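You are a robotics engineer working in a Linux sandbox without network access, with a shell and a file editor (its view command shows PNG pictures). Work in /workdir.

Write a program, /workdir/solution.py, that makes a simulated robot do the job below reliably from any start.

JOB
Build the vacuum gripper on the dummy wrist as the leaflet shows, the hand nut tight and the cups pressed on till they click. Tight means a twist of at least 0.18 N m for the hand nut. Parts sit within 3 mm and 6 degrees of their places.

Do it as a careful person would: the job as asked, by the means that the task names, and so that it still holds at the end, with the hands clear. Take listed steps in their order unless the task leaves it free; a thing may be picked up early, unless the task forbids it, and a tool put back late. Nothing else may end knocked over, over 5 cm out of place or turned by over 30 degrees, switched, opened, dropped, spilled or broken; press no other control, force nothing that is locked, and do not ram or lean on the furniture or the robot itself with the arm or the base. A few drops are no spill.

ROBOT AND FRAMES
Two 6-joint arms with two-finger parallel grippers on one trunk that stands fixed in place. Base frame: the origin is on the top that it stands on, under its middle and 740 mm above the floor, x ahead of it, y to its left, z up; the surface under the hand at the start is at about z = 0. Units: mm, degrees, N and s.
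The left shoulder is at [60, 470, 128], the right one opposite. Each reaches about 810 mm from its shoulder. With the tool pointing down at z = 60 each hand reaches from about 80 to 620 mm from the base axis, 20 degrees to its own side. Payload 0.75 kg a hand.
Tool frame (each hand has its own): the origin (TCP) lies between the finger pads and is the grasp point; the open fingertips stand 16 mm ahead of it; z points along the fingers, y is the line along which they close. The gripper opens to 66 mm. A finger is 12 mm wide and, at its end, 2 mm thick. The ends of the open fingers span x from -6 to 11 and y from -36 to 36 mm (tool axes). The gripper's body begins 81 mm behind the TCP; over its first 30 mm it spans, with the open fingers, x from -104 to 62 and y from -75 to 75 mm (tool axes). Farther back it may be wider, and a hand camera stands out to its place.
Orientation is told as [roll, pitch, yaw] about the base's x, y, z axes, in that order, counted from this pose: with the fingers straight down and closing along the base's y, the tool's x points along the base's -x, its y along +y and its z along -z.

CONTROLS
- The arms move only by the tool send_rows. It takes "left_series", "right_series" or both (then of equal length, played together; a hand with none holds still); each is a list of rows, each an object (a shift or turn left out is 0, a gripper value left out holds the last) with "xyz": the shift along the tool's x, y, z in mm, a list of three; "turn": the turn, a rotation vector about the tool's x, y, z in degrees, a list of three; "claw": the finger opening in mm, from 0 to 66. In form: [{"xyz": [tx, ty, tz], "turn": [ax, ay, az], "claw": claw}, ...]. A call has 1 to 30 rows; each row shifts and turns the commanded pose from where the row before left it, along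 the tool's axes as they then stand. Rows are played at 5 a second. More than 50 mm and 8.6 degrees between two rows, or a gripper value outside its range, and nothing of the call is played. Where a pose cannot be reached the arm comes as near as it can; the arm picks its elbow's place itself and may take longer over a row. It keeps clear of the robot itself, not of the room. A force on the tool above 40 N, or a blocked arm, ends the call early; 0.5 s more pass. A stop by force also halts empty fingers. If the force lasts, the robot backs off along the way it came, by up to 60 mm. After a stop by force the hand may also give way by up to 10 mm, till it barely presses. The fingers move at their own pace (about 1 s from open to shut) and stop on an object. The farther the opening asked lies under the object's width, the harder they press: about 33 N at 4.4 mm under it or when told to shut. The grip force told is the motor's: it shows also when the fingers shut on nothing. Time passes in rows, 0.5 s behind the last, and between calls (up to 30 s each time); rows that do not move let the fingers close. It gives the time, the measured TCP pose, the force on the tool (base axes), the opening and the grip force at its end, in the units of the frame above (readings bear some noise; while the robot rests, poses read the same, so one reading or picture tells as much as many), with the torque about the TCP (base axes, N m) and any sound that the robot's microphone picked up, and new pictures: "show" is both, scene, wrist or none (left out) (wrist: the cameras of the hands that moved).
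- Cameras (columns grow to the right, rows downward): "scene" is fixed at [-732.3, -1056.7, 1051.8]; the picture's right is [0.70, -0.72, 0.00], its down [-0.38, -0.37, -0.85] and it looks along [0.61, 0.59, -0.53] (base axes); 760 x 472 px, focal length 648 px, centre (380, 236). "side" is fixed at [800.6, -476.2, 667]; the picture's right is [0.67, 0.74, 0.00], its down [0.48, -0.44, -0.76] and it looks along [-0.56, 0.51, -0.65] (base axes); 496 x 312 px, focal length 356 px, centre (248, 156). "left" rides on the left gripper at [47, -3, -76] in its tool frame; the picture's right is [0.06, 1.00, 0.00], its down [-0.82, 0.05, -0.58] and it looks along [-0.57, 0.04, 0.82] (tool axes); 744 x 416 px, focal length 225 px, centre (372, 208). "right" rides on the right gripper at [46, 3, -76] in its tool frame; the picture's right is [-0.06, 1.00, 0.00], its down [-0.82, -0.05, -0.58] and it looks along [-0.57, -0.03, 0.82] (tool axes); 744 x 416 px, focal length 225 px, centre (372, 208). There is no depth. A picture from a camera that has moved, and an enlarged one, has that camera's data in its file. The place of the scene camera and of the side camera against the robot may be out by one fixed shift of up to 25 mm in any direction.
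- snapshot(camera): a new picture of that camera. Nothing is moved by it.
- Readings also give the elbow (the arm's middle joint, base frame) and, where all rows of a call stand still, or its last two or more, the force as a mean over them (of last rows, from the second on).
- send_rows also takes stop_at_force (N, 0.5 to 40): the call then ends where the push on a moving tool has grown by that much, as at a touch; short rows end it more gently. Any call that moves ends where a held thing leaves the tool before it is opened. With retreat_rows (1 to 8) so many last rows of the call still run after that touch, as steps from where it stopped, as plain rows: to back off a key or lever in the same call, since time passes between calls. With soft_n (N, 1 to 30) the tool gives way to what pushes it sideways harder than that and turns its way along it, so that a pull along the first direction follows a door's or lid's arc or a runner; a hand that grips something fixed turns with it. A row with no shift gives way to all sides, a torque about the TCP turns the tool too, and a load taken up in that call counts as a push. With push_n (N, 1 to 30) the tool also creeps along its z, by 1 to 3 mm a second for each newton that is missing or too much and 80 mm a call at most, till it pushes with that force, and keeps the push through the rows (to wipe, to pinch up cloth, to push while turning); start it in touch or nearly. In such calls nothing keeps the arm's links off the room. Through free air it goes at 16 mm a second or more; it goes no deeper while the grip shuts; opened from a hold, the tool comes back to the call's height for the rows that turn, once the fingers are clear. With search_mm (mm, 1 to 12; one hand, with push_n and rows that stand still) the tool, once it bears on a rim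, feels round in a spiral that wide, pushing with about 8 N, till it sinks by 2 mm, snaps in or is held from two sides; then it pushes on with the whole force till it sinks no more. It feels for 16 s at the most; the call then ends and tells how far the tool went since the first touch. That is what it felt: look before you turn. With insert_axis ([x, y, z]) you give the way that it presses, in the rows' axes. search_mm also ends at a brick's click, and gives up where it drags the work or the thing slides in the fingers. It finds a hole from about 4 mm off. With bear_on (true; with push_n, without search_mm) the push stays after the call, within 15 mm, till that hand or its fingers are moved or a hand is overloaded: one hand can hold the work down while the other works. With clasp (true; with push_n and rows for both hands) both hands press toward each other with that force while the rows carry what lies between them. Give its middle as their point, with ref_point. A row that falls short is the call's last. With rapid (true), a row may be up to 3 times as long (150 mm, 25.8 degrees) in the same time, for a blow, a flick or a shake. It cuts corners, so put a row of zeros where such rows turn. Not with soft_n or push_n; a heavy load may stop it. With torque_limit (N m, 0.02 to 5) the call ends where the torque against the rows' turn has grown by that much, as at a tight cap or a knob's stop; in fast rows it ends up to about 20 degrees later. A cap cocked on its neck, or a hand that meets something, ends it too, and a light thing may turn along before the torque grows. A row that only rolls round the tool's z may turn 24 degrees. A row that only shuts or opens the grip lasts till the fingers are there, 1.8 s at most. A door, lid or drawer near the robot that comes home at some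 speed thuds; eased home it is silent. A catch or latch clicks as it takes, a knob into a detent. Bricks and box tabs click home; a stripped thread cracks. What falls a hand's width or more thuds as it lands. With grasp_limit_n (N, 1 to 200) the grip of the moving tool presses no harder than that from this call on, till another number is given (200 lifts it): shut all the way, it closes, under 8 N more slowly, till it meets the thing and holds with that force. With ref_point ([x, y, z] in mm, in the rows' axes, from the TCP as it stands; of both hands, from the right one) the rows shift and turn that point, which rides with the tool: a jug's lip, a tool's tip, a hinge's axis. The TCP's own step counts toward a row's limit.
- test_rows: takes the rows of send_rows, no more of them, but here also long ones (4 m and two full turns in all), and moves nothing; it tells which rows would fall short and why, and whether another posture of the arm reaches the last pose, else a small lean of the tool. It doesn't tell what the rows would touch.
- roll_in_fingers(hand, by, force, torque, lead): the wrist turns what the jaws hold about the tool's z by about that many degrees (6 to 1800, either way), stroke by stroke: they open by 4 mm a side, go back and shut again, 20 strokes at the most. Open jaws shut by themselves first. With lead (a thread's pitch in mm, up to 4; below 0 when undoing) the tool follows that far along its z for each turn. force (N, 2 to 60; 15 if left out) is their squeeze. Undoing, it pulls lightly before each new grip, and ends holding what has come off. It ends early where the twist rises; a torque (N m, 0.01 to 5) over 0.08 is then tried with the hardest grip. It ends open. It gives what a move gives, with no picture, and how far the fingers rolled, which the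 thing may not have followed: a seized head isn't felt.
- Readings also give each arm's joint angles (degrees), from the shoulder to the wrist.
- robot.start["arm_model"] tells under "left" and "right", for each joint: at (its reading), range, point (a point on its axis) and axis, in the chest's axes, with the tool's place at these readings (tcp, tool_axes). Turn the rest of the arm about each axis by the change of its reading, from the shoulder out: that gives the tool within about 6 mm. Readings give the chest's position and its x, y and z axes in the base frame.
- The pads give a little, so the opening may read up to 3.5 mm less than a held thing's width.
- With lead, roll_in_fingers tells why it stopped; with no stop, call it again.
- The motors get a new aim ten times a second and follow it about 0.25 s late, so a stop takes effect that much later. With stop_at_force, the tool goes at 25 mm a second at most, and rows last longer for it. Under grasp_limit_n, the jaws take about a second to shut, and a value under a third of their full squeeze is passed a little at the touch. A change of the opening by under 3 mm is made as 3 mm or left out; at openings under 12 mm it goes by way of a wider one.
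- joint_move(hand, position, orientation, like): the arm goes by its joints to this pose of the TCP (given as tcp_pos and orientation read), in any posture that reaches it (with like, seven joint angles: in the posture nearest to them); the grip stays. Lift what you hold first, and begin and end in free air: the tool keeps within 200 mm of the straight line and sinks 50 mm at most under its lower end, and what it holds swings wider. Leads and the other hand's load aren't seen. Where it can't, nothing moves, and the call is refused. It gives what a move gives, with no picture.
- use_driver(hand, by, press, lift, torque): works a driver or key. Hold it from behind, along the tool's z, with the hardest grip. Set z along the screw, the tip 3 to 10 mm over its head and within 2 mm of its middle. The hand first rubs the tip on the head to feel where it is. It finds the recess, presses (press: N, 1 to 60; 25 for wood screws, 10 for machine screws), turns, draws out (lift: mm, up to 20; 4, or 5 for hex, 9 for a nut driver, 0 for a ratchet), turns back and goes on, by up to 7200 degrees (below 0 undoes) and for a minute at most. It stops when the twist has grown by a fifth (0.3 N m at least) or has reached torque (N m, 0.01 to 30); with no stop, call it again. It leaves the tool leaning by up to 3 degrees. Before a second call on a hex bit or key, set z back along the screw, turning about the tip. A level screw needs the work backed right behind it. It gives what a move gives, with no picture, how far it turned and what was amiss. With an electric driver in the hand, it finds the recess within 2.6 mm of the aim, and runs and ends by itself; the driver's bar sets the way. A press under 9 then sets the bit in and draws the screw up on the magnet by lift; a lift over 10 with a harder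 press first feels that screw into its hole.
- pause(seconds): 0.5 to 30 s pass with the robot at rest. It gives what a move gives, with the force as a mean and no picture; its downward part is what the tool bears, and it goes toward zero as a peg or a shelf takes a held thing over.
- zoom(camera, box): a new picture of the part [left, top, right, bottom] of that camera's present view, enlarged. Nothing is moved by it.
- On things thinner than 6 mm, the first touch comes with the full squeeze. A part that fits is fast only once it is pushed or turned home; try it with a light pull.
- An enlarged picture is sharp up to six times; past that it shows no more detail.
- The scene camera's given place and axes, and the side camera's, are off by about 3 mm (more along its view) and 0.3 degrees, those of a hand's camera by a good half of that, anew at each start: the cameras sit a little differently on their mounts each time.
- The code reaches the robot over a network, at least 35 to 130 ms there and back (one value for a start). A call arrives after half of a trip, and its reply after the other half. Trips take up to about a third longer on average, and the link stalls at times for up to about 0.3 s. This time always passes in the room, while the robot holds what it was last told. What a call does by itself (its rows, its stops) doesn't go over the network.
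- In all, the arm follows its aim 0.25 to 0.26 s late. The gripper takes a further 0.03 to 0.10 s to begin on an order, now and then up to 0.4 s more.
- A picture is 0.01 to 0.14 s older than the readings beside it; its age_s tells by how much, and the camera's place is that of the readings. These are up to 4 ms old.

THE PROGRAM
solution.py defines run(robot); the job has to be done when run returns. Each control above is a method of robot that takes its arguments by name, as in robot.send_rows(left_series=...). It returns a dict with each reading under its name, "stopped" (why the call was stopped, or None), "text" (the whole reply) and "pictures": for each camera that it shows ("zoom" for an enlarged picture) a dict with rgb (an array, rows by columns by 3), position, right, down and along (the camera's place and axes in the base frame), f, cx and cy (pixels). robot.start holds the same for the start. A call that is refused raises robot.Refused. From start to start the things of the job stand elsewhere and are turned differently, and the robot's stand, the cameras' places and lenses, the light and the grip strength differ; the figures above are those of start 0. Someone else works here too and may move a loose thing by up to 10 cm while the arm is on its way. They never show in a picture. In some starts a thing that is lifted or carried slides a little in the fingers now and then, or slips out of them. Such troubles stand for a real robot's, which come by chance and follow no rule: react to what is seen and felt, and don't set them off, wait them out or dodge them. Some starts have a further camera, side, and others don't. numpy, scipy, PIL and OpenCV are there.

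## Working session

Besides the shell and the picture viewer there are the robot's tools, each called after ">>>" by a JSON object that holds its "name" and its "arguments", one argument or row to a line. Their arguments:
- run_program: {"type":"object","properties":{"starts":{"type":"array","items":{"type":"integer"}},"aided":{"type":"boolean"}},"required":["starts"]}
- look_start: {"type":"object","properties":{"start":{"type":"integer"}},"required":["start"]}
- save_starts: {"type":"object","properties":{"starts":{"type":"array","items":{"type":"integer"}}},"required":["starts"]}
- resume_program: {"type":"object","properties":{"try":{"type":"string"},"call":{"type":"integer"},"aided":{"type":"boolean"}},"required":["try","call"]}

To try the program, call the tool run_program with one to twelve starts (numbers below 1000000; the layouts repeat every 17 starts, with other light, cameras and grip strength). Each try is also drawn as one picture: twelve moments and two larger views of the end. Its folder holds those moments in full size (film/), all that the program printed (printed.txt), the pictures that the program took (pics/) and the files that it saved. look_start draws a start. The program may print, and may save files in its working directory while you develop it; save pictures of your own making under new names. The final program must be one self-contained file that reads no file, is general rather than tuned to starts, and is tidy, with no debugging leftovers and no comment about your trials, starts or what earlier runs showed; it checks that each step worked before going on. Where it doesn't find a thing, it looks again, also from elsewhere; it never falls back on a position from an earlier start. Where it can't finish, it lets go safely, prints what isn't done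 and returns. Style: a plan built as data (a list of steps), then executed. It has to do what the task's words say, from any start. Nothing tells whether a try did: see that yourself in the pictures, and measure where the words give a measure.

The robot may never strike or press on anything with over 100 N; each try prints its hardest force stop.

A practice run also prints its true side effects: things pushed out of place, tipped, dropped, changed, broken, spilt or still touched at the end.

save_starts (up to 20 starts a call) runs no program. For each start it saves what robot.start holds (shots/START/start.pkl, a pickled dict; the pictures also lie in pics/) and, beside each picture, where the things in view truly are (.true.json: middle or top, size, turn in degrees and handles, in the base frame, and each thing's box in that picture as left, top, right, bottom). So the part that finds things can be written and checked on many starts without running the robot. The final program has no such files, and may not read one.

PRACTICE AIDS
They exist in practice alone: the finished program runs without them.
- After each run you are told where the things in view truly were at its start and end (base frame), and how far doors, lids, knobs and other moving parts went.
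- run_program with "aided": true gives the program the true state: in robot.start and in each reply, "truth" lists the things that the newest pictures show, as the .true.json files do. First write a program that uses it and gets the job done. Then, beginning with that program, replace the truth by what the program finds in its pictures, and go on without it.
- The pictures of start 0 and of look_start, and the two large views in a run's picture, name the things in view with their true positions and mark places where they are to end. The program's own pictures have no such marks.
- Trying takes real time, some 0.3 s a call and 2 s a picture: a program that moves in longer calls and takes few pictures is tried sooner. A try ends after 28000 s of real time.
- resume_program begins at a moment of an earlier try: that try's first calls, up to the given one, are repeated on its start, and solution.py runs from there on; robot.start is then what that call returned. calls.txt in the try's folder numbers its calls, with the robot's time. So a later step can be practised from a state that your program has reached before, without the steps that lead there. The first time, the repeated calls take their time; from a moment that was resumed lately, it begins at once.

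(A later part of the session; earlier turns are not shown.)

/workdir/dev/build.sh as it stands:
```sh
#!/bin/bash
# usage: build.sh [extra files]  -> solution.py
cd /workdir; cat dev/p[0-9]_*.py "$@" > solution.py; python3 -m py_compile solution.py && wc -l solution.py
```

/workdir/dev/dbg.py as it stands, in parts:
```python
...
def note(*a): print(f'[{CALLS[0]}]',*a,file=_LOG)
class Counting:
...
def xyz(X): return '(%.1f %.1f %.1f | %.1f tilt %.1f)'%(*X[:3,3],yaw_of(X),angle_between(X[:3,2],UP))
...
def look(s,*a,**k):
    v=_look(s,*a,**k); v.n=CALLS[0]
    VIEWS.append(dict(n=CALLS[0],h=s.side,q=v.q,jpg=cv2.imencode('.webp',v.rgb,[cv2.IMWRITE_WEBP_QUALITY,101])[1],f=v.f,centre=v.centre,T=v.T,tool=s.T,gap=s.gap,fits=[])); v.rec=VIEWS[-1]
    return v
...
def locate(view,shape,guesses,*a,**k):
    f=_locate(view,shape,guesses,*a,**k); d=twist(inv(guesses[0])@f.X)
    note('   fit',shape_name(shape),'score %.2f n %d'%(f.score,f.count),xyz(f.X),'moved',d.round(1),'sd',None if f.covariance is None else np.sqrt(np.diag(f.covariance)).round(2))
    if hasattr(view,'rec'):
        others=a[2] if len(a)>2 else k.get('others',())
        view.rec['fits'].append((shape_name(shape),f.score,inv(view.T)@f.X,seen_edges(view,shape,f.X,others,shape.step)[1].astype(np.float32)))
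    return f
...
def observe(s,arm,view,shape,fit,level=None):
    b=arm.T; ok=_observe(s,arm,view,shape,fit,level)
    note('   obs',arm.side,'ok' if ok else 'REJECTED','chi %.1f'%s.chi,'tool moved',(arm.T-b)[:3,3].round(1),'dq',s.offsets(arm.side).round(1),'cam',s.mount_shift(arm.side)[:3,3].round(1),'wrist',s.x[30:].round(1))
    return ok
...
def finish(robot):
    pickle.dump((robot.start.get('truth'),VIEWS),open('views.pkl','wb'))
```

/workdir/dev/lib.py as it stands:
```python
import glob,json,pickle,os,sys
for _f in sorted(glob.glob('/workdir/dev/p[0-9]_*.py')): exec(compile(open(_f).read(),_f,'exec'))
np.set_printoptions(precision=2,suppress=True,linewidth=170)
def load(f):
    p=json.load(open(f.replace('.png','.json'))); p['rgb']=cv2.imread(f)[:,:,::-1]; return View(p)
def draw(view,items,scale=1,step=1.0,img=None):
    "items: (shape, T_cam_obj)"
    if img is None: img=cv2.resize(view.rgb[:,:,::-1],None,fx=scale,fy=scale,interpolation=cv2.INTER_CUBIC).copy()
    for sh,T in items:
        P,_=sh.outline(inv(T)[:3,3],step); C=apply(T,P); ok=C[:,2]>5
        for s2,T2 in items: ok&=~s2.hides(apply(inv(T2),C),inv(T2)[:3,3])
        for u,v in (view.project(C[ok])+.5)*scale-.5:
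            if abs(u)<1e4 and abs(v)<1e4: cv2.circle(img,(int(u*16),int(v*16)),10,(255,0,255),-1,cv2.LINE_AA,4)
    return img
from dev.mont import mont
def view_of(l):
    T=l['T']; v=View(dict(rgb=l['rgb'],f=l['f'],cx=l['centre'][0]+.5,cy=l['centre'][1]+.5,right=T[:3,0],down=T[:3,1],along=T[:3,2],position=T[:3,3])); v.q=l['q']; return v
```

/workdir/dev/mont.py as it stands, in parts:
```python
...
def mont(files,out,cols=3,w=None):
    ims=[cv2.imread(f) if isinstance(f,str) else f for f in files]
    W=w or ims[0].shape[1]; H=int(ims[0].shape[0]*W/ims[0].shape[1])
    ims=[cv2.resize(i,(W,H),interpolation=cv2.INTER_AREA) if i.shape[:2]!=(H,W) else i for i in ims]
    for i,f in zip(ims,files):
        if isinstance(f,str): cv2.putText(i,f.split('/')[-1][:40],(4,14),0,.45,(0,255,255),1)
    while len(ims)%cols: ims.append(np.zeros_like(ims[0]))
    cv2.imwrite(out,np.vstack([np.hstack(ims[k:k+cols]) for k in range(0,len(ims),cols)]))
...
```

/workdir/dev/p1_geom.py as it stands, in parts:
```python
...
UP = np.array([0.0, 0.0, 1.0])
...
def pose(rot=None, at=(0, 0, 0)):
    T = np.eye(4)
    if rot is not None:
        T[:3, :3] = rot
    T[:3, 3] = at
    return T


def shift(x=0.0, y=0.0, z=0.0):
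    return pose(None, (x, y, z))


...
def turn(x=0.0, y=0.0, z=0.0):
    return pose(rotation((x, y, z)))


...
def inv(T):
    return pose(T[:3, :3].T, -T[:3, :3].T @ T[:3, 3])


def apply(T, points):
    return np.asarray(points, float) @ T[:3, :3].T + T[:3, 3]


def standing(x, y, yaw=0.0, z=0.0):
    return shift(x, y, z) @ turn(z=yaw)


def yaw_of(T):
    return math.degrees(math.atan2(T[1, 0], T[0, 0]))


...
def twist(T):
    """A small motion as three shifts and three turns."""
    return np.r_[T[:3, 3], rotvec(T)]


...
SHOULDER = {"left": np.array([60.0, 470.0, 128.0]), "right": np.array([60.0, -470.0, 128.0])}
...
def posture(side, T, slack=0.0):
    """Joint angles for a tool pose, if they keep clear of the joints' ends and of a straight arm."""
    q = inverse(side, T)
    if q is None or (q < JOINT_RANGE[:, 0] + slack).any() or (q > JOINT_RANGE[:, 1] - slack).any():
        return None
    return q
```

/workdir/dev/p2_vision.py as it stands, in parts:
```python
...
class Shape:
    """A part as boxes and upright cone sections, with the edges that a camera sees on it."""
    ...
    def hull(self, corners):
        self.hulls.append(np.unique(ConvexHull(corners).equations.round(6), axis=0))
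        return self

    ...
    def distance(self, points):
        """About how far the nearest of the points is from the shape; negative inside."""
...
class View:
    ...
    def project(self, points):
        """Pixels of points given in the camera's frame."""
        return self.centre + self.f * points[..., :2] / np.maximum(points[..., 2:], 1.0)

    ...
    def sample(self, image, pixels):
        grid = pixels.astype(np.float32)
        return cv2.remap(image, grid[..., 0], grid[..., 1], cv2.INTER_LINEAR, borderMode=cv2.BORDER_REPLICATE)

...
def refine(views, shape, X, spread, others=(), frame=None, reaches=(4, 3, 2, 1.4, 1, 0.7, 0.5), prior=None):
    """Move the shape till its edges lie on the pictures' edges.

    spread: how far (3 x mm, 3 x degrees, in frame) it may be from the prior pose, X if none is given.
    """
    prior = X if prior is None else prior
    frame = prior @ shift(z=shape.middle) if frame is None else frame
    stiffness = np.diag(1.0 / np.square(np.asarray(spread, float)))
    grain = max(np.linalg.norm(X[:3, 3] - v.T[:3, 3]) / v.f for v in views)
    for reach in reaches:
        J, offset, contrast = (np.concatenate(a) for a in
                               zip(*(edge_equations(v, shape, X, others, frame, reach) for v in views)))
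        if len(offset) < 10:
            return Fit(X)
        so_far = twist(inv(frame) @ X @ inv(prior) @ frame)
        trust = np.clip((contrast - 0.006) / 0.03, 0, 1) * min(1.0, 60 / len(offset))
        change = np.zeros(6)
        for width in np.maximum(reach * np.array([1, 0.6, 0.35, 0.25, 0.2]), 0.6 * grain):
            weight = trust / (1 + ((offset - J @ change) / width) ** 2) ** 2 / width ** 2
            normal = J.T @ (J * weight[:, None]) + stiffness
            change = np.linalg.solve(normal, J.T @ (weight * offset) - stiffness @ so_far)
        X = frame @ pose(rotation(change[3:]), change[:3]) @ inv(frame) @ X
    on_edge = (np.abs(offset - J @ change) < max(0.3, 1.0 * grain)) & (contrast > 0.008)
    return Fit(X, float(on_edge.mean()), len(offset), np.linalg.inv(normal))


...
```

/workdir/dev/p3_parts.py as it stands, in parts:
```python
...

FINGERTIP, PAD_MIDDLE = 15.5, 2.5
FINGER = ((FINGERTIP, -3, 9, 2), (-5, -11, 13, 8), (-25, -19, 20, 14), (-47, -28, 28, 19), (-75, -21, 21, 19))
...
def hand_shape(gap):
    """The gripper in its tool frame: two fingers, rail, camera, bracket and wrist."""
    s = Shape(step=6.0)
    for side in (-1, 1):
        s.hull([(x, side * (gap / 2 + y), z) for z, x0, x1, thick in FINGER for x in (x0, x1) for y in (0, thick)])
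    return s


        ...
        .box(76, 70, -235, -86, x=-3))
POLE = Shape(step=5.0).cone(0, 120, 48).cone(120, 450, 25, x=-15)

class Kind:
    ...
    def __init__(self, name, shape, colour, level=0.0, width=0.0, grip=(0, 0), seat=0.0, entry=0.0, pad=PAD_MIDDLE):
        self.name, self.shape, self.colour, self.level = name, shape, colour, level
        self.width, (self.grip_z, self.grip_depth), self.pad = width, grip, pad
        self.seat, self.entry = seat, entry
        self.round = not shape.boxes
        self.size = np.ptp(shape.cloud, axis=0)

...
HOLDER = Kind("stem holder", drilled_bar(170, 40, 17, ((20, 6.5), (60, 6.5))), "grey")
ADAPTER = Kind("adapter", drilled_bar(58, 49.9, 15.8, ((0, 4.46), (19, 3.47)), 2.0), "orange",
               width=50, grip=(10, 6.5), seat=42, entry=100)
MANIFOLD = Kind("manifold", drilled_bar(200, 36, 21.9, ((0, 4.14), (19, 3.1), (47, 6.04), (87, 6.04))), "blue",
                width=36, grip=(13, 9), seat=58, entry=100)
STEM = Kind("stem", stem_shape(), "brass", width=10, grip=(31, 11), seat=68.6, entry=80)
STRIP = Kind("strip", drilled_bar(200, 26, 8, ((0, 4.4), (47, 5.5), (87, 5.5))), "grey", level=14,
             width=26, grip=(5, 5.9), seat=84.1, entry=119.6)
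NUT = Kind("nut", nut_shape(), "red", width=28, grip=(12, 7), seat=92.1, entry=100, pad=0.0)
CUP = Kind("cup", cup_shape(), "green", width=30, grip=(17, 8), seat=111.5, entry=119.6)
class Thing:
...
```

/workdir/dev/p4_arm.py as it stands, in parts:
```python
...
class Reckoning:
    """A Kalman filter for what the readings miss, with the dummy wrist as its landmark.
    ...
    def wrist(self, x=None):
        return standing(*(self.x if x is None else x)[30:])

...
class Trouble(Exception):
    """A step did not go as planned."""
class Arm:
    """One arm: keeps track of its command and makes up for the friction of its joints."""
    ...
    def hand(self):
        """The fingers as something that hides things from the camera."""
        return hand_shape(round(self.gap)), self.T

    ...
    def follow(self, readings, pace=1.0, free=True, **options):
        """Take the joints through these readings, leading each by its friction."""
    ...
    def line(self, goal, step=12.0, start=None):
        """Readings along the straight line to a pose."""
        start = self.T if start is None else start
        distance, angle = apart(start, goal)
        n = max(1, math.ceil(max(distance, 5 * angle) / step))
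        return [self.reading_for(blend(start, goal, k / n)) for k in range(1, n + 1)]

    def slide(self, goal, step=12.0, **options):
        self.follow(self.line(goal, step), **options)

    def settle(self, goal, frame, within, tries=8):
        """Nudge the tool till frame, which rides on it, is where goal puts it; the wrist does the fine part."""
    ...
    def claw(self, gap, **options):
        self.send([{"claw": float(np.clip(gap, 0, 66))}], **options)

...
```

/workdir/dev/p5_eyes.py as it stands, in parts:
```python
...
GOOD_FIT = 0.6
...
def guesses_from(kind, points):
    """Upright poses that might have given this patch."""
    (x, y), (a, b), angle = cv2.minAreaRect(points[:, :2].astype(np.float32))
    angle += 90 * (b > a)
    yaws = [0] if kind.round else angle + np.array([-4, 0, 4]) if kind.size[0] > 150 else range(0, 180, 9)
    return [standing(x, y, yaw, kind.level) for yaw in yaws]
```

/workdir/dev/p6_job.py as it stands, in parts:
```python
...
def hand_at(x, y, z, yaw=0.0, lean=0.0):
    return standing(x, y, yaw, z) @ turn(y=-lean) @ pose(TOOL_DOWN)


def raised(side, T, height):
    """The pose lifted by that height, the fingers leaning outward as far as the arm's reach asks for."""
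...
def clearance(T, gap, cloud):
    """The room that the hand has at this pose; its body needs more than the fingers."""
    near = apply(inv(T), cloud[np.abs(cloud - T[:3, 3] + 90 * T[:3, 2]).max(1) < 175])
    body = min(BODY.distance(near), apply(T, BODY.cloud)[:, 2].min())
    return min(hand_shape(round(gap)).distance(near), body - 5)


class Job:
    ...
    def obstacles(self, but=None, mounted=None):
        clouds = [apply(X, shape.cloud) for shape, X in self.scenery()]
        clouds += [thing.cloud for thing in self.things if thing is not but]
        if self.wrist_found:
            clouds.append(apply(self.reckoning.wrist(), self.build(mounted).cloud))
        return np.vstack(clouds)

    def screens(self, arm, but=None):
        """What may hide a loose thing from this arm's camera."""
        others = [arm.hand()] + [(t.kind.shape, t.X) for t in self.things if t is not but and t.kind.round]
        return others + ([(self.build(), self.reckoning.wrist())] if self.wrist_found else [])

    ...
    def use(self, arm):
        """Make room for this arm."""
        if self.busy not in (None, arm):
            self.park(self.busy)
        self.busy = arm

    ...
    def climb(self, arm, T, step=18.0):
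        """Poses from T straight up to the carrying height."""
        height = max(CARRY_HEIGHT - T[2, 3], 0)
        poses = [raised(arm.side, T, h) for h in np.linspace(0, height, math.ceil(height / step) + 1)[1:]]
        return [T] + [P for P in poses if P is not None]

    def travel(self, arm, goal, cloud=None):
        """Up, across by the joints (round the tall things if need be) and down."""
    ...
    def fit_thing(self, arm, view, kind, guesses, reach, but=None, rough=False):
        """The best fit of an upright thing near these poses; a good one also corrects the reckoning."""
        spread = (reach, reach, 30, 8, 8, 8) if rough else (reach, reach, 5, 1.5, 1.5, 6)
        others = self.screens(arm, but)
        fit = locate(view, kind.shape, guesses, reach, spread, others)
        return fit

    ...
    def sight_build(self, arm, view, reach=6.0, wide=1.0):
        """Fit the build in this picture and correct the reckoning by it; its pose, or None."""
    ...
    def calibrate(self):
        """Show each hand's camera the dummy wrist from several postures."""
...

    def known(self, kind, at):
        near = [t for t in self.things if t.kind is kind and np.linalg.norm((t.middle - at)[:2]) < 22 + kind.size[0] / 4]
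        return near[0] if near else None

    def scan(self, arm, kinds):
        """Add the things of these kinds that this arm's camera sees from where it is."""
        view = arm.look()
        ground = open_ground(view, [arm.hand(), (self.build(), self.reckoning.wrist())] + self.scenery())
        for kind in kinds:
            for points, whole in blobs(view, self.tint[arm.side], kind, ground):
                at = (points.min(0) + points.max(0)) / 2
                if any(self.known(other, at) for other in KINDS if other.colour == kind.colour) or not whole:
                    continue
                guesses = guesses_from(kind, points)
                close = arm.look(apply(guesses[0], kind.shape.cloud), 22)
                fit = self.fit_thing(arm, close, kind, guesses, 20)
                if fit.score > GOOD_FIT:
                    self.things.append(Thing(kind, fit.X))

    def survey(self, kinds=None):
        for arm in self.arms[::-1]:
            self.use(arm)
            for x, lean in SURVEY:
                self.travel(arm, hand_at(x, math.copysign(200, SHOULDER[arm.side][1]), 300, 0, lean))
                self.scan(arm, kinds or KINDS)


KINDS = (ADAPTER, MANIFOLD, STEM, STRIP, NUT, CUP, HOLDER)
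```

```bash
cd /workdir; grep -E 'obs|build|wrist' runs/013_start0/log.txt | cut -c1-190 | head -30; echo; grep -E 'obs' runs/013_start104/log.txt | cut -c1-190; grep -v '  ' runs/013_start{0,104}/log.txt -h; grep fit runs/013_start104/log.txt | tail -n +16 | cut -c1-80 | awk '{print $3,$5,$6,$7,$8,$9,$10}' | paste - - -
```

```text
[6]    fit dummy wrist score 0.62 n 191 (135.3 472.5 4.6 | 88.8 tilt 2.8) moved [-14.5  12.4  19.6  -2.3  -2.1  88.8] sd [5.7  0.65 6.98 1.37 1.19 0.73]
[6]    fit dummy wrist score 0.86 n 388 (306.7 24.3 1.5 | 89.0 tilt 0.6) moved [ 1.9 -4.8 16.5 -0.3 -0.6 89. ] sd [0.63 0.47 1.79 0.58 0.52 0.46]
[6]    fit dummy wrist score 0.43 n 192 (361.8 -200.6 -13.5 | 91.3 tilt 0.5) moved [16.7  9.8  1.5 -0.4 -0.5 91.3] sd [6.74 1.97 7.3  2.05 1.76 1.73]
[7]    fit dummy wrist score 0.80 n 388 (306.7 24.1 1.8 | 89.0 tilt 0.7) moved [-0.1 -0.1  0.3 -0.1  0.1 -0.1] sd [0.16 0.13 0.46 0.13 0.12 0.12]
[7]    obs left ok chi 0.0 tool moved [-1.8 -0.7 -1.2] dq [ 0.   0.1  0.1 -0.6  0.1 -0. ] cam [-0.  0.  0.] wrist [301.3  23.2  88.8]
[9]    fit build score 0.87 n 541 (302.4 24.5 -1.1 | 88.9 tilt 0.4) moved [ 1.3 -1.1 -1.1 -0.4  0.   0. ] sd [0.18 0.1  0.42 0.13 0.16 0.14]
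[9]    obs left ok chi 1.6 tool moved [-1.2  0.6  1.2] dq [-0.  -0.   0.1 -0.8  0.4 -0.7] cam [-0.1  0.4  0.2] wrist [301.1  25.4  89.5]
[11]    fit build score 0.89 n 536 (301.5 25.5 -1.5 | 89.4 tilt 0.3) moved [ 0.2 -0.4 -1.5  0.   0.3 -0. ] sd [0.06 0.08 0.28 0.14 0.1  0.11]
[11]    obs left ok chi 2.1 tool moved [-1.1  2.9  1.5] dq [-0.  -0.6  0.7 -0.6  0.5 -1.1] cam [0.3 0.4 0.4] wrist [300.2  29.1  89.9]
[13]    fit build score 0.83 n 529 (300.2 29.6 -0.1 | 89.8 tilt 0.0) moved [ 0.4  0.  -0.1 -0.  -0.  -0.1] sd [0.1  0.07 0.33 0.11 0.16 0.13]
[13]    obs left ok chi 0.2 tool moved [-0.1  0.1  0. ] dq [-0.  -0.7  0.8 -0.7  0.4 -1.2] cam [0.2 0.6 0.3] wrist [300.1  29.5  89.9]
[15]    fit build score 0.78 n 486 (301.5 28.1 -2.5 | 89.9 tilt 1.0) moved [-1.4 -1.5 -2.5 -0.6  0.8 -0. ] sd [0.31 0.16 0.35 0.16 0.24 0.18]
[15]    obs left ok chi 11.9 tool moved [ 1.5 -3.9  2. ] dq [-0.1  0.1 -0.6 -0.7  1.4 -1.3] cam [ 0.2  0.6 -0.1] wrist [301.8  26.   90. ]
[17]    fit build score 0.92 n 528 (299.5 28.1 1.1 | 90.0 tilt 0.2) moved [ 2.1  2.3  1.1  0.2 -0.2 -0. ] sd [0.08 0.07 0.29 0.13 0.14 0.13]
[17]    obs left ok chi 0.9 tool moved [ 1.1 -0.7 -1.1] dq [-0.   0.1 -0.4 -0.7  0.9 -1.2] cam [ 0.   0.6 -0.2] wrist [301.3  26.6  90. ]
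[20]    fit dummy wrist score 0.40 n 112 (116.8 -417.2 25.7 | 129.9 tilt 5.9) moved [-20.6  18.   40.7   7.2   1.5 129.9] sd [5.5  5.68 9.98 3.26 1.51 2.16]
[20]    fit dummy wrist score 0.87 n 398 (301.6 40.0 9.5 | 87.8 tilt 2.3) moved [-0.1 -2.5 24.5  2.3 -1.2 87.8] sd [1.02 0.45 1.83 0.46 0.49 0.46]
[20]    fit dummy wrist score 0.57 n 349 (358.9 356.0 -19.2 | 78.8 tilt 0.5) moved [14.  -9.8 -4.2 -0.5  0.1 78.8] sd [9.6  0.69 6.56 1.14 1.56 1.07]
[20]    fit dummy wrist score 0.30 n 431 (366.3 -223.4 6.6 | 90.1 tilt 4.2) moved [ 25.  -31.8  21.6  -4.5   1.3  90.2] sd [0.89 1.45 4.28 1.42 0.92 0.96]
[21]    fit dummy wrist score 0.88 n 405 (301.9 41.8 6.9 | 87.8 tilt 2.2) moved [ 1.6 -0.3 -2.6  0.3  0.3  0. ] sd [0.21 0.11 0.41 0.1  0.1  0.11]
[21]    obs right ok chi 1.1 tool moved [ 2.  -6.2 -1.4] dq [ 0.3 -0.1  0.4 -2.   0.9 -2.4] cam [ 0.  -0.1  0.1] wrist [302.1  27.3  90. ]
[23]    fit build score 0.86 n 538 (304.3 26.4 -1.2 | 90.0 tilt 0.2) moved [-0.9 -2.3 -1.2 -0.1  0.2 -0. ] sd [0.18 0.09 0.41 0.12 0.16 0.13]
[23]    obs right ok chi 0.6 tool moved [-3.4 -0.1  1.1] dq [ 0.6 -0.5  0.8 -1.9  0.8 -1.8] cam [-0.1  0.1  0.1] wrist [300.5  26.9  89.8]
[25]    fit build score 0.88 n 530 (302.7 28.5 0.6 | 89.8 tilt 0.3) moved [ 1.7 -2.1  0.6 -0.3  0.   0. ] sd [0.1  0.06 0.33 0.11 0.15 0.12]
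[25]    obs right ok chi 1.8 tool moved [ 1.1 -0.5 -0.5] dq [ 0.4 -0.3  0.6 -1.7  1.  -2.2] cam [-0.5  0.6  0.1] wrist [302.   27.8  90. ]
[27]    fit build score 0.92 n 539 (300.2 28.4 -0.2 | 90.0 tilt 0.3) moved [ 0.6  1.8 -0.2  0.3 -0.1 -0. ] sd [0.06 0.07 0.27 0.13 0.09 0.11]
[27]    obs right ok chi 0.7 tool moved [ 0.8 -0.4  0.1] dq [ 0.4 -0.3  0.6 -1.9  1.  -2.2] cam [-0.6  0.6  0.1] wrist [302.   27.7  90. ]
[29]    fit build score 0.76 n 484 (301.3 23.9 -0.5 | 89.8 tilt 0.4) moved [-3.8  0.6 -0.5  0.   0.4 -0.2] sd [0.36 0.17 0.35 0.15 0.21 0.21]
[29]    obs right ok chi 2.3 tool moved [0.  2.5 1. ] dq [ 0.5 -0.1  0.2 -1.9  0.9 -2.2] cam [-0.5  0.6  0.8] wrist [301.8  27.9  89.9]
[31]    fit build score 0.93 n 526 (302.7 29.8 -0.6 | 90.1 tilt 0.2) moved [ 1.9 -0.9 -0.6 -0.1 -0.2  0.2] sd [0.07 0.06 0.27 0.11 0.12 0.11]

[7]    obs left ok chi 0.8 tool moved [ 4.5 -8.3 -0. ] dq [-0.   0.1 -0.1 -0.1 -2.6  0.1] cam [0.  0.  0.1] wrist [ 259.7 -120.2   89.3]
[9]    obs left ok chi 0.6 tool moved [-0.2  0.4 -0. ] dq [ 0.   0.   0.  -0.2 -2.5 -0.8] cam [0.1 0.  0.1] wrist [ 262.8 -120.    90. ]
[11]    obs left ok chi 1.5 tool moved [ 0.7 -0.6 -0.2] dq [ 0.   0.2 -0.3 -0.1 -2.5 -0.3] cam [-0.3 -0.3  0. ] wrist [ 262.6 -121.3   89.8]
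[13]    obs left ok chi 1.1 tool moved [-0.8 -0.5  0.2] dq [-0.   0.2 -0.3 -0.3 -2.6 -0.5] cam [-0.6  0.1  0.1] wrist [ 263.3 -120.9   89.9]
[15]    obs left ok chi 0.5 tool moved [ 0.3  1.5 -0.9] dq [ 0.1  0.1 -0.  -0.2 -2.6 -0.6] cam [-0.5  0.2 -0. ] wrist [ 263.6 -120.5   90.1]
[17]    obs left ok chi 0.1 tool moved [ 0.1 -0.3  0.2] dq [ 0.1  0.1 -0.  -0.2 -2.7 -0.6] cam [-0.5  0.2 -0. ] wrist [ 263.5 -120.5   90.1]
[21]    obs right ok chi 0.5 tool moved [ 5.2 -1.5  1.4] dq [ 0.3 -0.1 -0.2 -2.1 -0.4 -0.9] cam [ 0.  0. -0.] wrist [ 261.1 -121.3   89.8]
[23]    obs right ok chi 1.4 tool moved [-0.6 -0.5  0.3] dq [ 0.4 -0.4  0.1 -2.2 -0.6 -0.5] cam [ 0.5 -0.4  0.1] wrist [ 259.  -122.    89.6]
[25]    obs right ok chi 2.5 tool moved [ 0.8  1.6 -0.1] dq [ 0.2 -0.1 -0.2 -1.9 -0.7 -0.8] cam [ 0.9 -0.9 -0. ] wrist [ 260.  -121.8   89.8]
[27]    obs right ok chi 1.9 tool moved [-0.8 -0.9 -0.3] dq [ 0.4 -0.1 -0.2 -2.1 -0.4 -0.7] cam [ 1.  -0.9 -0. ] wrist [ 259.5 -121.9   89.7]
[29]    obs right ok chi 7.1 tool moved [2.8 0.7 1.5] dq [-0.   0.2 -0.8 -2.  -0.  -1. ] cam [ 0.9 -1.  -0.6] wrist [ 262.3 -120.7   89.9]
[31]    obs right ok chi 0.8 tool moved [-0.   1.3 -0.8] dq [ 0.1  0.3 -0.8 -2.1 -0.4 -1. ] cam [ 0.9 -1.  -0.7] wrist [ 262.3 -120.7   89.8]
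[104] stem (415.3 -261.7 -2.2 | -0.0 tilt 0.2)
[104] cup (134.6 -190.0 -1.1 | 0.0 tilt 0.1)
[104] cup (429.0 -139.3 -1.4 | -0.0 tilt 0.1)
[104] stem holder (350.2 -206.0 -1.0 | 89.7 tilt 0.4)
[104] stem (296.7 118.1 -2.2 | -0.1 tilt 0.3)
[104] adapter (408.5 288.8 0.0 | 139.6 tilt 0.4)
[104] stem (415.1 -362.2 -2.6 | -0.2 tilt 0.3)
[104] stem (457.7 19.3 -2.7 | 0.2 tilt 0.3)
[104] cup (357.1 -40.1 -0.5 | 0.0 tilt 0.2)
[104] cup (426.3 71.3 -0.9 | 0.1 tilt 0.5)
[104] nut (198.2 386.2 1.0 | 0.0 tilt 0.5)
[104] strip (324.9 341.8 15.6 | 86.4 tilt 0.5)
[121] adapter (128.4 73.0 1.7 | 125.6 tilt 0.5)
[121] stem (243.2 -284.5 -1.4 | -0.0 tilt 0.9)
[121] stem (300.5 -217.9 0.2 | -0.0 tilt 0.4)
[121] stem (349.3 -153.1 -0.2 | 0.1 tilt 0.2)
[121] stem (359.6 -248.2 -2.3 | 0.0 tilt 0.3)
[121] nut (142.8 -88.4 2.4 | 0.0 tilt 0.9)
[121] nut (522.6 -163.2 -8.5 | -0.3 tilt 2.1)
[121] cup (121.5 -298.7 -0.6 | 0.0 tilt 0.2)
[121] cup (216.6 -223.1 -0.4 | 0.0 tilt 0.7)
[121] cup (443.5 -239.1 -0.6 | -0.1 tilt 0.1)
[121] strip (244.2 232.2 14.7 | 57.3 tilt 1.3)
[121] cup (195.7 -353.3 -0.7 | -0.1 tilt 0.5)
[121] manifold (364.5 200.4 2.3 | 93.8 tilt 0.3)
[121] stem holder (311.6 -356.4 -0.5 | 89.7 tilt 0.3)
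build 0.84 n 539 (258.7 -121.7 -0.2	build 0.90 n 530 (259.5 -124.2 -0.0	build 0.92 n 533 (260.3 -119.5 0.3
build 0.84 n 487 (259.8 -119.9 -2.5	build 0.95 n 529 (261.7 -122.5 0.8	adapter 0.92 n 222 (128.4 73.0 1.7
stem 0.65 n 194 (243.2 -284.5 -1.4	stem 0.64 n 194 (300.5 -217.9 0.2	stem 0.77 n 206 (349.3 -153.1 -0.2
stem 0.79 n 205 (359.6 -248.2 -2.3	nut 0.89 n 152 (142.8 -88.4 2.4	nut 0.44 n 154 (537.6 -301.9 -1.0
nut 0.61 n 153 (522.6 -163.2 -8.5	nut 0.41 n 122 (565.0 -151.9 -4.0	cup 0.85 n 107 (121.5 -298.7 -0.6
cup 0.84 n 79 (216.6 -223.1 -0.4	cup 0.79 n 126 (443.5 -239.1 -0.6	cup 0.53 n 143 (533.7 -327.7 -5.4
cup 0.56 n 138 (526.3 -284.6 -2.8	cup 0.33 n 141 (529.0 -248.5 -1.1	cup 0.51 n 147 (542.5 -337.8 1.5
cup 0.44 n 104 (556.3 -194.4 -8.7	cup 0.44 n 105 (554.3 -194.5 -6.9	cup 0.42 n 146 (577.2 -128.6 -2.2
cup 0.49 n 146 (581.8 -129.2 -6.7	cup 0.43 n 147 (608.8 -59.8 7.8	strip 0.96 n 346 (244.2 232.2 14.7
nut 0.46 n 154 (538.4 -302.0 -0.3	cup 0.84 n 110 (195.7 -353.3 -0.7	cup 0.46 n 143 (535.4 -327.9 -7.1
cup 0.51 n 143 (528.4 -285.2 -4.4	cup 0.38 n 143 (533.7 -249.0 -6.7	cup 0.49 n 146 (532.5 -340.6 -11.1
cup 0.43 n 99 (557.3 -192.4 -14.0	cup 0.42 n 115 (565.9 -190.6 -9.9	cup 0.44 n 147 (587.2 -124.9 -10.0
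cup 0.46 n 147 (594.4 -123.4 -6.6	cup 0.49 n 149 (613.3 -58.4 5.7	manifold 0.96 n 399 (364.5 200.4 2.3
strip 0.49 n 346 (302.7 -364.2 16.1	nut 0.38 n 153 (536.5 -314.4 -2.0	cup 0.46 n 146 (532.4 -284.9 -4.7
cup 0.35 n 144 (534.8 -263.2 -7.0	cup 0.34 n 146 (538.1 -330.3 -8.7	cup 0.44 n 102 (557.8 -192.9 -11.3
cup 0.42 n 149 (595.3 -125.6 -15.1	cup 0.47 n 164 (611.6 -60.9 6.4	stem score 0.84 n 337 (311.6 -356.4
nut 0.47 n 158 (540.4 -316.8 -6.2	nut 0.43 n 153 (580.2 -180.1 -7.3	cup 0.45 n 146 (531.7 -301.3 -0.2
cup 0.42 n 146 (536.5 -275.3 -5.5	cup 0.44 n 150 (540.3 -354.7 -10.3	cup 0.48 n 146 (543.3 -333.0 -10.3
cup 0.43 n 118 (567.4 -195.0 -15.0	cup 0.38 n 139 (573.5 -191.3 -10.5	cup 0.49 n 151 (594.1 -125.4 -9.8
cup 0.40 n 165 (597.1 -130.3 -15.6	cup 0.42 n 166 (616.3 -58.3 0.4	nut 0.42 n 175 (540.4 -360.8 5.1
nut 0.39 n 131 (540.3 -197.6 2.5	nut 0.49 n 162 (567.5 -225.7 -14.1	cup 0.37 n 176 (544.5 -399.9 -7.7
cup 0.48 n 177 (547.5 -376.5 -10.7	cup 0.45 n 176 (533.2 -327.8 -4.5	cup 0.35 n 176 (531.7 -302.2 -3.1
cup 0.50 n 176 (576.0 -261.2 -25.3	cup 0.37 n 176 (575.5 -246.0 -22.8	cup 0.39 n 175 (601.6 -218.0 -3.1
cup 0.39 n 175 (597.9 -214.1 0.3	stem score 0.25 n 271 (514.0 -215.7	stem score 0.34 n 337 (582.9 -373.0
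```

```bash
cd /workdir; cat >> dev/lib.py <<'E'
def views_of(run):
    T,V=pickle.load(open(run+'/views.pkl','rb')); out={}
    for l in V:
        l['rgb']=cv2.imdecode(l['jpg'],1); out[l['n']]=l
    return T,out
def overlay(l,fits=None):
    im=np.ascontiguousarray(l['rgb'][:,:,::-1])
    for i,(name,score,X,px) in enumerate(l['fits'] if fits is None else fits):
        for u,v in px: cv2.circle(im,(int(u*16),int(v*16)),9,[(255,0,255),(0,255,255),(255,255,0)][i%3],-1,cv2.LINE_AA,4)
    cv2.putText(im,f"{l['n']} {l['h']} "+' '.join(f'{f[0]}:{f[1]:.2f}' for f in l['fits'][:5]),(4,408),0,.5,(0,255,0),1)
    return im
E
cat > dev/show.py <<'E'
from dev.lib import *
run=glob.glob(f'runs/{sys.argv[1]}*')[0]; T,V=views_of(run); ns=sys.argv[2:]; raw='raw' in ns; w=next((int(a[1:]) for a in ns if a[0]=='w'),744); ns=[a for a in ns if a[0].isdigit()]
sel=[]
for a in ns:
    lo,hi=(a.split('-')*2)[:2]; sel+=[n for n in V if int(lo)<=n<=int(hi)]
mont([overlay(V[n],[] if raw else None) for n in sel],'pics/a.png',max(1,min(len(sel),1500//w)),w); print(sel)
E
cat > /tmp/f.py <<'E'
from dev.lib import *
ims=[]
for run,X,n in(('runs/013_start0',standing(596.5,106,-2),0),('runs/013_start104',standing(582,-163,0),0)):
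    T,V=views_of(run); l=[l for k,l in V.items() if k>31][n if run[-1]=='4' else 1]; v=view_of(l); print(l['n'])
    # sheet plane: bottom edge at x=-96.5, leaning 28 deg
    S=X@shift(-96.5)@turn(y=28)
    yy,zz=np.meshgrid(np.arange(240,-240,-.64),np.arange(320,-20,-.64))
    px=v.project(apply(inv(v.T)@S,np.stack([0*yy,yy,zz],-1)))
    im=v.sample(np.ascontiguousarray(v.rgb[:,:,::-1]),px)
    for y in range(-200,201,50): cv2.line(im,(int((240-y)/.64),0),(int((240-y)/.64),8),(0,0,255)); cv2.putText(im,str(y),(int((240-y)/.64),20),0,.4,(0,0,255))
    for z in range(0,301,50): cv2.line(im,(0,int((320-z)/.64)),(8,int((320-z)/.64)),(0,0,255)); cv2.putText(im,str(z),(10,int((320-z)/.64)),0,.4,(0,0,255))
    ims.append(im)
mont(ims,'pics/a.png',2)
E
dev/py /tmp/f.py
```

```text
36
33
```

View /workdir/pics/a.png

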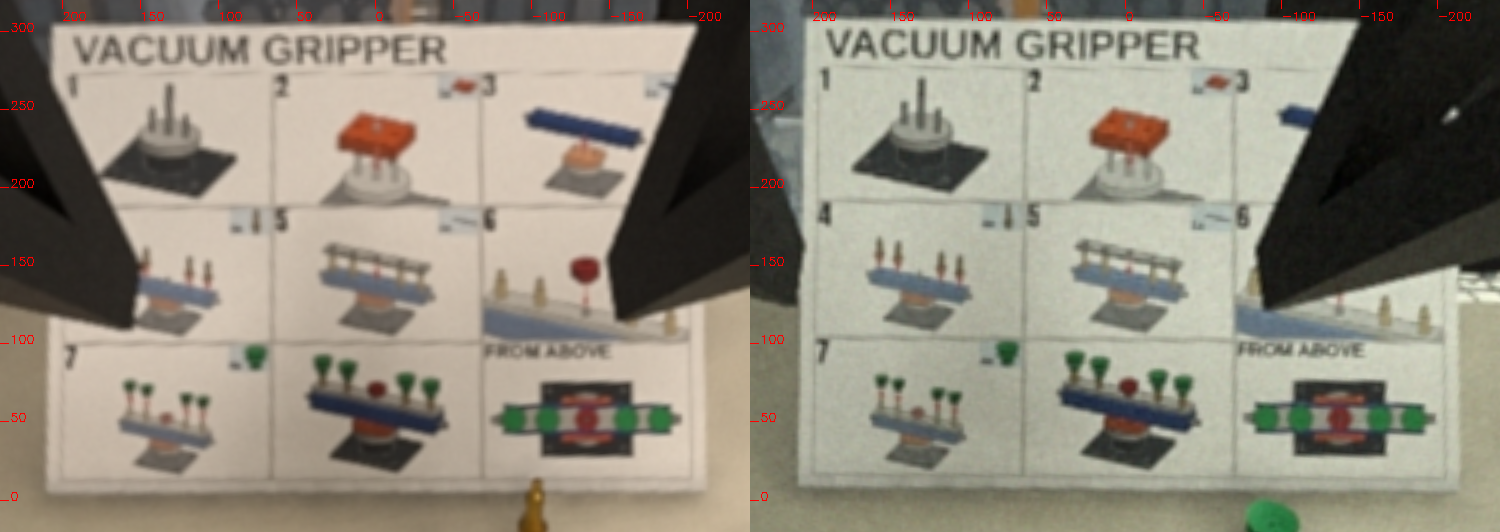

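```bash
cd /workdir; python3 - <<'E'
s=open('dev/p3_parts.py').read()
s=s.replace('''FINGERTIP, PAD_MIDDLE''','''def leaflet_shape():
    """The leaning sheet with its printed grid; the origin is under the middle of its lower edge."""
    def at(y, up):
        return apply(shift(z=4) @ turn(y=28), (0, y, up))

    s = Shape(100, 8.0, 3.0)
    s.lines += [(at(y, 0), at(y, 297)) for y in (-210, 210)] + [(at(-210, up), at(210, up)) for up in (0, 297)]
    s.lines += [(at(y, 8), at(y, 269)) for y in (-67, 67)] + [(at(-201, up), at(201, up)) for up in (95, 182, 269)]
    s.hull([corner for y in (-212, 212) for corner in (at(y, -2) + (0.5, 0, 0), at(y, 299) + (0.5, 0, 0), (190, y, 0))])
    s.cloud = np.array([at(y, up) for y in range(-210, 211, 15) for up in range(0, 301, 15)]
                       + [(x, y, z) for x in range(20, 191, 17) for y in (-210, 210) for z in range(0, x, 17)])
    return s


FINGERTIP, PAD_MIDDLE''')
s=s.replace("POLE = Shape(","LEAFLET = leaflet_shape()\nPOLE = Shape(")
s+='''

KINDS = (ADAPTER, MANIFOLD, STEM, STRIP, NUT, CUP, HOLDER)
'''
open('dev/p3_parts.py','w').write(s)
s=open('dev/p2_vision.py').read()
s=s.replace("    for reach in reaches:\n","    for reach in np.multiply(reaches, max(shape.coarse, 1.0)):\n")
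open('dev/p2_vision.py','w').write(s)
s=open('dev/p6_job.py').read()
s=s.replace("\n\nKINDS = (ADAPTER, MANIFOLD, STEM, STRIP, NUT, CUP, HOLDER)\n","")
s=s.replace('''    def known(self, kind, at):''','''    def find_leaflet(self):
        guesses = [standing(x, y, yaw) for y in range(0, 351, 70) for x in range(380, 621, 40) for yaw in range(-24, 25, 8)]
        guesses += [standing(X[0, 3], -X[1, 3], yaw_of(X)) for X in guesses if X[1, 3]]
        for arm, y, lean in itertools.product(self.arms[::-1], (70, 200), (44, 34)):
            self.use(arm)
            self.travel(arm, hand_at(220, math.copysign(y, SHOULDER[arm.side][1]), 320, 0, lean))
            fit = locate(arm.look(), LEAFLET, guesses, 45, (40, 40, 6, 1, 1, 6), [arm.hand()], keep=6)
            if fit.score > 0.5:
                self.leaflet = standing(fit.X[0, 3], fit.X[1, 3], yaw_of(fit.X))
                return

    def known(self, kind, at):''')
s=s.replace(''' or not whole:
                    continue
                guesses = guesses_from(kind, points)
                close = arm.look(apply(guesses[0], kind.shape.cloud), 22)
                fit = self.fit_thing(arm, close, kind, guesses, 20)
                if fit.score > GOOD_FIT:''',''' or kind.round and not whole:
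                    continue
                guesses, reach = guesses_from(kind, points), 20 if whole else 45
                close = arm.look(apply(guesses[0], kind.shape.cloud), reach)
                fit = self.fit_thing(arm, close, kind, guesses, reach)
                if fit.score > (GOOD_FIT if whole else 0.75):''')
s+='''
    # ------------------------------------------------------------ choosing a grip

    def best_hold(self, arm, kind, X, lean, cloud, rise):
        """The cheapest hand pose for a part at X that can go straight up by rise: cost, room, pose."""
        options = []
        for spin in range(0, 360, 15 if kind.round else 180):
            T = X @ turn(z=spin) @ kind.grip(lean)
            low, high = posture(arm.side, T), posture(arm.side, shift(z=rise) @ T)
            if low is not None and high is not None:
                options.append((0.15 * max(42 - min(low[2], high[2]), 0) + 0.03 * abs(low[3]) + 0.006 * abs(low[5]), T))
        best, grip = (math.inf, -math.inf, None), inv(kind.grip(lean))
        cloud = cloud[np.abs(cloud - X[:3, 3] - 100 * UP).max(1) < 300]
        for cost, T in sorted(options, key=lambda option: option[0]):
            if cost > best[0]:
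                break
            room = math.inf
            for P in self.climb(arm, T, 24.0):
                room = min(room, clearance(P, kind.opening, cloud))
                if room < 1:
                    break
            cost += 0.06 * max(14 - room, 0) ** 2
            if room >= 1 and cost < best[0]:
                best = cost, room, T
        return best

    def plan_move(self, thing, X, rise, mounted=None, leans=None):
        """The cheapest arm and grip that take a thing from where it is to X, or None."""
        kind, best = thing.kind, None
        cloud = self.obstacles(thing, mounted)
        if kind.shape.distance(apply(inv(thing.X), cloud) * (1, 1, 0.1)) < 1:
            return None
        for lean in leans or (0, 10, -10, 20, -20, 28, -28, 36, -36):
            for arm in self.arms:
                cost = 0.05 * abs(lean)
                if best and cost > best.cost:
                    continue
                taking, room, pick = self.best_hold(arm, kind, thing.X, lean, cloud, 20)
                if pick is None or best and cost + taking > best.cost:
                    continue
                putting, _, place = self.best_hold(arm, kind, X, lean, cloud, rise)
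                if place is not None and not (best and cost + taking + putting > best.cost):
                    best = Move(thing, arm, lean, pick, place, cost + taking + putting, room)
        return best

    def seat(self, kind, x):
        return self.reckoning.wrist() @ shift(x, 0, kind.seat)

    def plan_mount(self, thing, x, mounted=None):
        kind = thing.kind
        return self.plan_move(thing, self.seat(kind, x), kind.entry - kind.seat + 10, mounted, (0,) if kind is NUT else None)

    # ------------------------------------------------------------ taking a part

    def recheck(self, arm, thing):
        """Look closely at a thing under the hand and correct its place; whether it is still there."""
        kind = thing.kind
        view = arm.look(thing.cloud, 14)
        guesses = [thing.X @ turn(z=a) for a in ((0,) if kind.round else (0, -3, 3))]
        fit = self.fit_thing(arm, view, kind, guesses, 14, thing)
        if fit.score < GOOD_FIT:
            return False
        free = refine([view], kind.shape, fit.X, (5, 5, 10, 4, 4, 4), self.screens(arm, thing), reaches=(0.7, 0.5))
        if free.score < GOOD_FIT or not self.reckoning.observe(arm, view, kind.shape, free, kind.level):
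            return False
        middle = apply(free.X, (0, 0, kind.shape.middle))
        thing.X = standing(*middle[:2], yaw_of(free.X), middle[2] - kind.shape.middle)
        return True

    def take(self, move):
        arm, thing, kind = move.arm, move.thing, move.thing.kind
        in_hand = inv(move.pick) @ thing.X
        self.use(arm)
        arm.claw(kind.opening)
        self.travel(arm, raised(arm.side, move.pick, kind.size[2] - kind.grip_z + kind.grip_depth + 22))
        if not self.recheck(arm, thing):
            raise Trouble("the %s is no longer where it was" % kind.name)
        grip = thing.X @ inv(in_hand)
        over = shift(z=8) @ grip
        arm.follow(arm.line(raised(arm.side, grip, arm.T[2, 3] - grip[2, 3] - 8))
                   + arm.line(over, 8.0, raised(arm.side, grip, arm.T[2, 3] - grip[2, 3] - 8)))
        arm.slide(grip, 4.0)
        arm.settle(grip, in_hand @ shift(z=kind.grip_z), (1.5, 1.5, 1.2, 1.2, 1.2, 2.0), 3)
        arm.in_hand = inv(arm.T) @ thing.X
        arm.claw(0)
        arm.held = thing
        if not kind.width - 6 < arm.gap < kind.width + 2:
            raise Trouble("the %s was not gripped" % kind.name)
        self.things.remove(thing)
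        arm.slide(shift(z=15) @ arm.T, 5.0)

    def sight_held(self, arm):
        """Look how the part sits in the fingers; whether it was seen."""
        kind, X = arm.held.kind, arm.T @ arm.in_hand
        if kind.round:
            across = apply(inv(X), arm.T[:3, 3] + 100 * arm.T[:3, 1]) - apply(inv(X), arm.T[:3, 3])
            X = X @ turn(z=math.degrees(math.atan2(across[1], across[0])) - 90)
        view = arm.look(apply(X, kind.shape.cloud), 7)
        X = arm.T @ inv(arm.T) @ X
        fit = locate(view, kind.shape, [X], 6, (3, 2, 3, 1.5, 3, 1.5), [arm.hand()])
        if fit.score > GOOD_FIT:
            arm.in_hand = inv(arm.T) @ fit.X
        return fit.score > GOOD_FIT

    def tool_for(self, arm, X, like):
        """The tool pose that brings the held part to X, spun about the part's axis to be near the pose like."""
        spin = yaw_of(inv(X) @ like @ arm.in_hand)
        return X @ turn(z=spin if arm.held.kind.round else 180 * round(spin / 180)) @ inv(arm.in_hand)

    def bring_over(self, move, x):
        """Carry the part over its place and line it up by sight; the tool's pose with the part seated."""
        arm, kind = move.arm, move.thing.kind
        lift = kind.entry - kind.seat
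        view_from = shift(z=lift + 10) @ move.place
        if not kind.round:
            aside = self.reckoning.wrist()[:3, 1] * (kind.width / 2 + 38)
            view_from = raised(arm.side, shift(*aside * -np.sign(aside[0])) @ view_from, 0)
        self.travel(arm, view_from)
        if not self.sight_held(arm):
            raise Trouble("the %s was not seen in the hand" % kind.name)
        build = self.build()
        near = apply(self.reckoning.wrist(), build.cloud[np.abs(build.cloud[:, 0] - x) < 60])
        X = self.sight_build(arm, arm.look(near, 8))
        if X is None:
            raise Trouble("the build was not seen")
        return self.tool_for(arm, X @ shift(x, 0, kind.seat), move.place)


Move = collections.namedtuple("Move", "thing arm lean pick place cost room")
'''
open('dev/p6_job.py','w').write(s)
s=open('dev/p3_parts.py').read()
s=s.replace("        self.round = not shape.boxes\n","        self.round, self.opening = not shape.boxes, min(width + 14, 66)\n")
open('dev/p3_parts.py','w').write(s)
s=open('dev/p1_geom.py').read(); open('dev/p1_geom.py','w').write("import collections\n"+s)
E
cat >> dev/dbg.py <<'E'
BYNAME={k.name:k for k in KINDS}
def save(job,name):
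    st=dict(n=CALLS[0],K=dict(job.reckoning.__dict__),things=[(t.kind.name,t.X) for t in job.things],mounted=[(k.name,x,z) for k,x,z in job.mounted],
      job={k:v for k,v in job.__dict__.items() if k not in('robot','reckoning','arms','things','mounted','busy')},busy=job.busy and job.busy.side,
      arms=[({k:v for k,v in a.__dict__.items() if k not in('robot','reckoning','held','reply','picture')},a.held and (a.held.kind.name,a.held.X)) for a in job.arms])
    pickle.dump(st,open(f'state_{name}.pkl','wb')); note('STATE',name)
def restore(robot,st):
    job=Job.__new__(Job); job.robot=robot; job.reckoning=Reckoning(); job.reckoning.__dict__.update(st['K']); job.__dict__.update(st['job'])
    job.things=[Thing(BYNAME[k],X) for k,X in st['things']]; job.mounted=[(BYNAME[k],x,z) for k,x,z in st['mounted']]; job.arms=[]
    for d,held in st['arms']:
        a=Arm.__new__(Arm); a.__dict__.update(d); a.robot,a.reckoning,a.held=robot,job.reckoning,held and Thing(BYNAME[held[0]],held[1]); job.arms.append(a)
    job.busy=next((a for a in job.arms if a.side==st['busy']),None); CALLS[0]=st['n']
    return job
def where(arm,goal,frame,tag=''):
    d=twist(inv(goal@frame)@arm.T@frame)
    note('  ',tag,'off',d.round(2),'F',arm.force.round(1),'lag',(arm.q-arm.aim).round(2),'gap',arm.gap)
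E
cat > dev/x8.py <<'E'
def mount_test(job,kind,x):
    moves=[job.plan_mount(t,x) for t in job.things if t.kind is kind]; move=min((m for m in moves if m),key=lambda m:m.cost)
    arm=move.arm; note('MOUNT',kind.name,x,arm.side,'lean',move.lean,'cost %.1f room %.1f'%(move.cost,move.room),xyz(move.thing.X))
    job.take(move); note('   gap',arm.gap)
    goal=job.bring_over(move,x); lift=kind.entry-kind.seat; F=arm.in_hand
    arm.slide(shift(z=lift+6)@goal); where(arm,goal,F,'over')
    arm.slide(shift(z=lift+2.5)@goal,2); where(arm,goal,F,'near')
    n=CALLS[0]; arm.settle(shift(z=lift+2.5)@goal,F,(.35,.35,1.5,.6,.6,.6)); where(arm,goal,F,'settled %d'%(CALLS[0]-n)); arm.look(apply(arm.T@F,kind.shape.cloud),15)
    save(job,f'{kind.name}{x:.0f}_over')
    h=lift+2.5; prev=arm.T
    while h>-6:
        h=max(h-7,-6); P=shift(z=h)@goal
        arm.follow(arm.line(P,2.5,prev),free=False); prev=P; where(arm,goal,F,'aim %.1f'%h)
        if (inv(goal@F)@arm.T@F)[2,3]-h>14: break
    arm.look(apply(arm.T@F,kind.shape.cloud),15)
    arm.slide(arm.T,free=False); arm.claw(kind.opening); arm.held=None; job.mounted.append((kind,x,kind.seat))
    arm.slide(shift(z=lift+25)@goal); job.sight_build(arm,arm.look(apply(job.reckoning.wrist(),job.build().cloud)))
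def run(robot):
    robot=Counting(robot); job=Job(robot)
    try:
        job.calibrate(); job.find_leaflet(); job.survey()
        for t in job.things: note(t.kind.name,xyz(t.X))
        for kind,x in((ADAPTER,0),(MANIFOLD,0)):
            save(job,f'{kind.name}{x:.0f}'); mount_test(job,kind,x)
        save(job,'end')
    except Exception: note(traceback.format_exc()); print('EXC')
    finish(robot)
E
dev/build.sh dev/dbg.py dev/x8.py; cat > /tmp/f.py <<'E'
from dev.lib import *
import time
guesses = [standing(x, y, yaw) for y in range(0, 351, 70) for x in range(380, 621, 40) for yaw in range(-24, 25, 8)]
guesses += [standing(X[0, 3], -X[1, 3], yaw_of(X)) for X in guesses if X[1, 3]]
for run,ns in(('runs/013_start0',(33,36)),('runs/013_start104',(33,36))):
    T,V=views_of(run)
    for n in ns:
        l=V[n]; t=time.time(); fit = locate(view_of(l), LEAFLET, guesses, 45, (40, 40, 6, 1, 1, 6), [(hand_shape(66),l['tool'])], keep=6); print(fit.score,fit.count,fit.X[:3,3],yaw_of(fit.X),time.time()-t)
E
dev/py /tmp/f.py
```

```text
1263 solution.py
0.8436363636363636 260 [504.09 106.45  -4.21] -2.9918856586869143 0.5259256362915039
0.744807121661721 322 [501.22 110.17   2.54] -2.6620653103355902 0.5245552062988281
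0.7728613569321534 324 [ 486.85 -166.02    5.04] 0.785799539454837 0.5297691822052002
0.8607594936708861 222 [ 483.87 -162.95    5.2 ] 0.7175561013364057 0.5122923851013184
```

>>> {"name": "run_program", "arguments": {
  "starts": [0]
}}

```text
start 0: the program ran to its end; ended at 172 s after 129 calls; force stops 0; side effects: none; picture: runs/014_start0/film.png
truly, at the start (base frame, mm): wrist adapter middle [412.0, 288.0, 8.0], turned 140.0 degrees; vacuum manifold middle [181.0, 36.0, 11.0], turned -58.0 degrees; cup stem middle [300.0, 116.0, 26.0], turned 91.0 degrees; cup stem middle [419.0, -260.0, 26.0], turned 11.0 degrees; cup stem middle [460.0, 18.0, 26.0], turned 150.0 degrees; cup stem middle [419.0, -360.0, 26.0], turned 84.0 degrees; clamp strip middle [328.0, 343.0, 18.0], turned -94.0 degrees; hand nut middle [201.0, 388.0, 9.0], turned -151.0 degrees; suction cup middle [430.0, 71.0, 12.0], turned 102.0 degrees; suction cup middle [140.0, -189.0, 12.0], turned -1.0 degrees; suction cup middle [362.0, -39.0, 12.0], turned -64.0 degrees; suction cup middle [433.0, -138.0, 12.0], turned -120.0 degrees; stem holder middle [355.0, -205.0, 9.0], turned -90.0 degrees; strip rest middle [328.0, 343.0, 7.0], turned -94.0 degrees; leaflet middle [600.0, 106.0, 133.0], turned -92.0 degrees
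truly, at the end (base frame, mm): wrist adapter middle [305.0, 30.0, 50.0], turned 90.0 degrees; vacuum manifold middle [305.0, 30.0, 69.0], turned -90.0 degrees; cup stem middle [300.0, 116.0, 26.0], turned 91.0 degrees; cup stem middle [419.0, -260.0, 26.0], turned 11.0 degrees; cup stem middle [460.0, 18.0, 26.0], turned 150.0 degrees; cup stem middle [419.0, -360.0, 26.0], turned 84.0 degrees; clamp strip middle [328.0, 343.0, 18.0], turned -94.0 degrees; hand nut middle [201.0, 388.0, 9.0], turned -151.0 degrees; suction cup middle [430.0, 71.0, 12.0], turned 102.0 degrees; suction cup middle [140.0, -189.0, 12.0], turned -1.0 degrees; suction cup middle [362.0, -39.0, 12.0], turned -64.0 degrees; suction cup middle [433.0, -138.0, 12.0], turned -120.0 degrees; stem holder middle [355.0, -205.0, 9.0], turned -90.0 degrees; leaflet middle [600.0, 106.0, 133.0], turned -92.0 degrees; strip rest middle [328.0, 343.0, 7.0], turned -94.0 degrees
```

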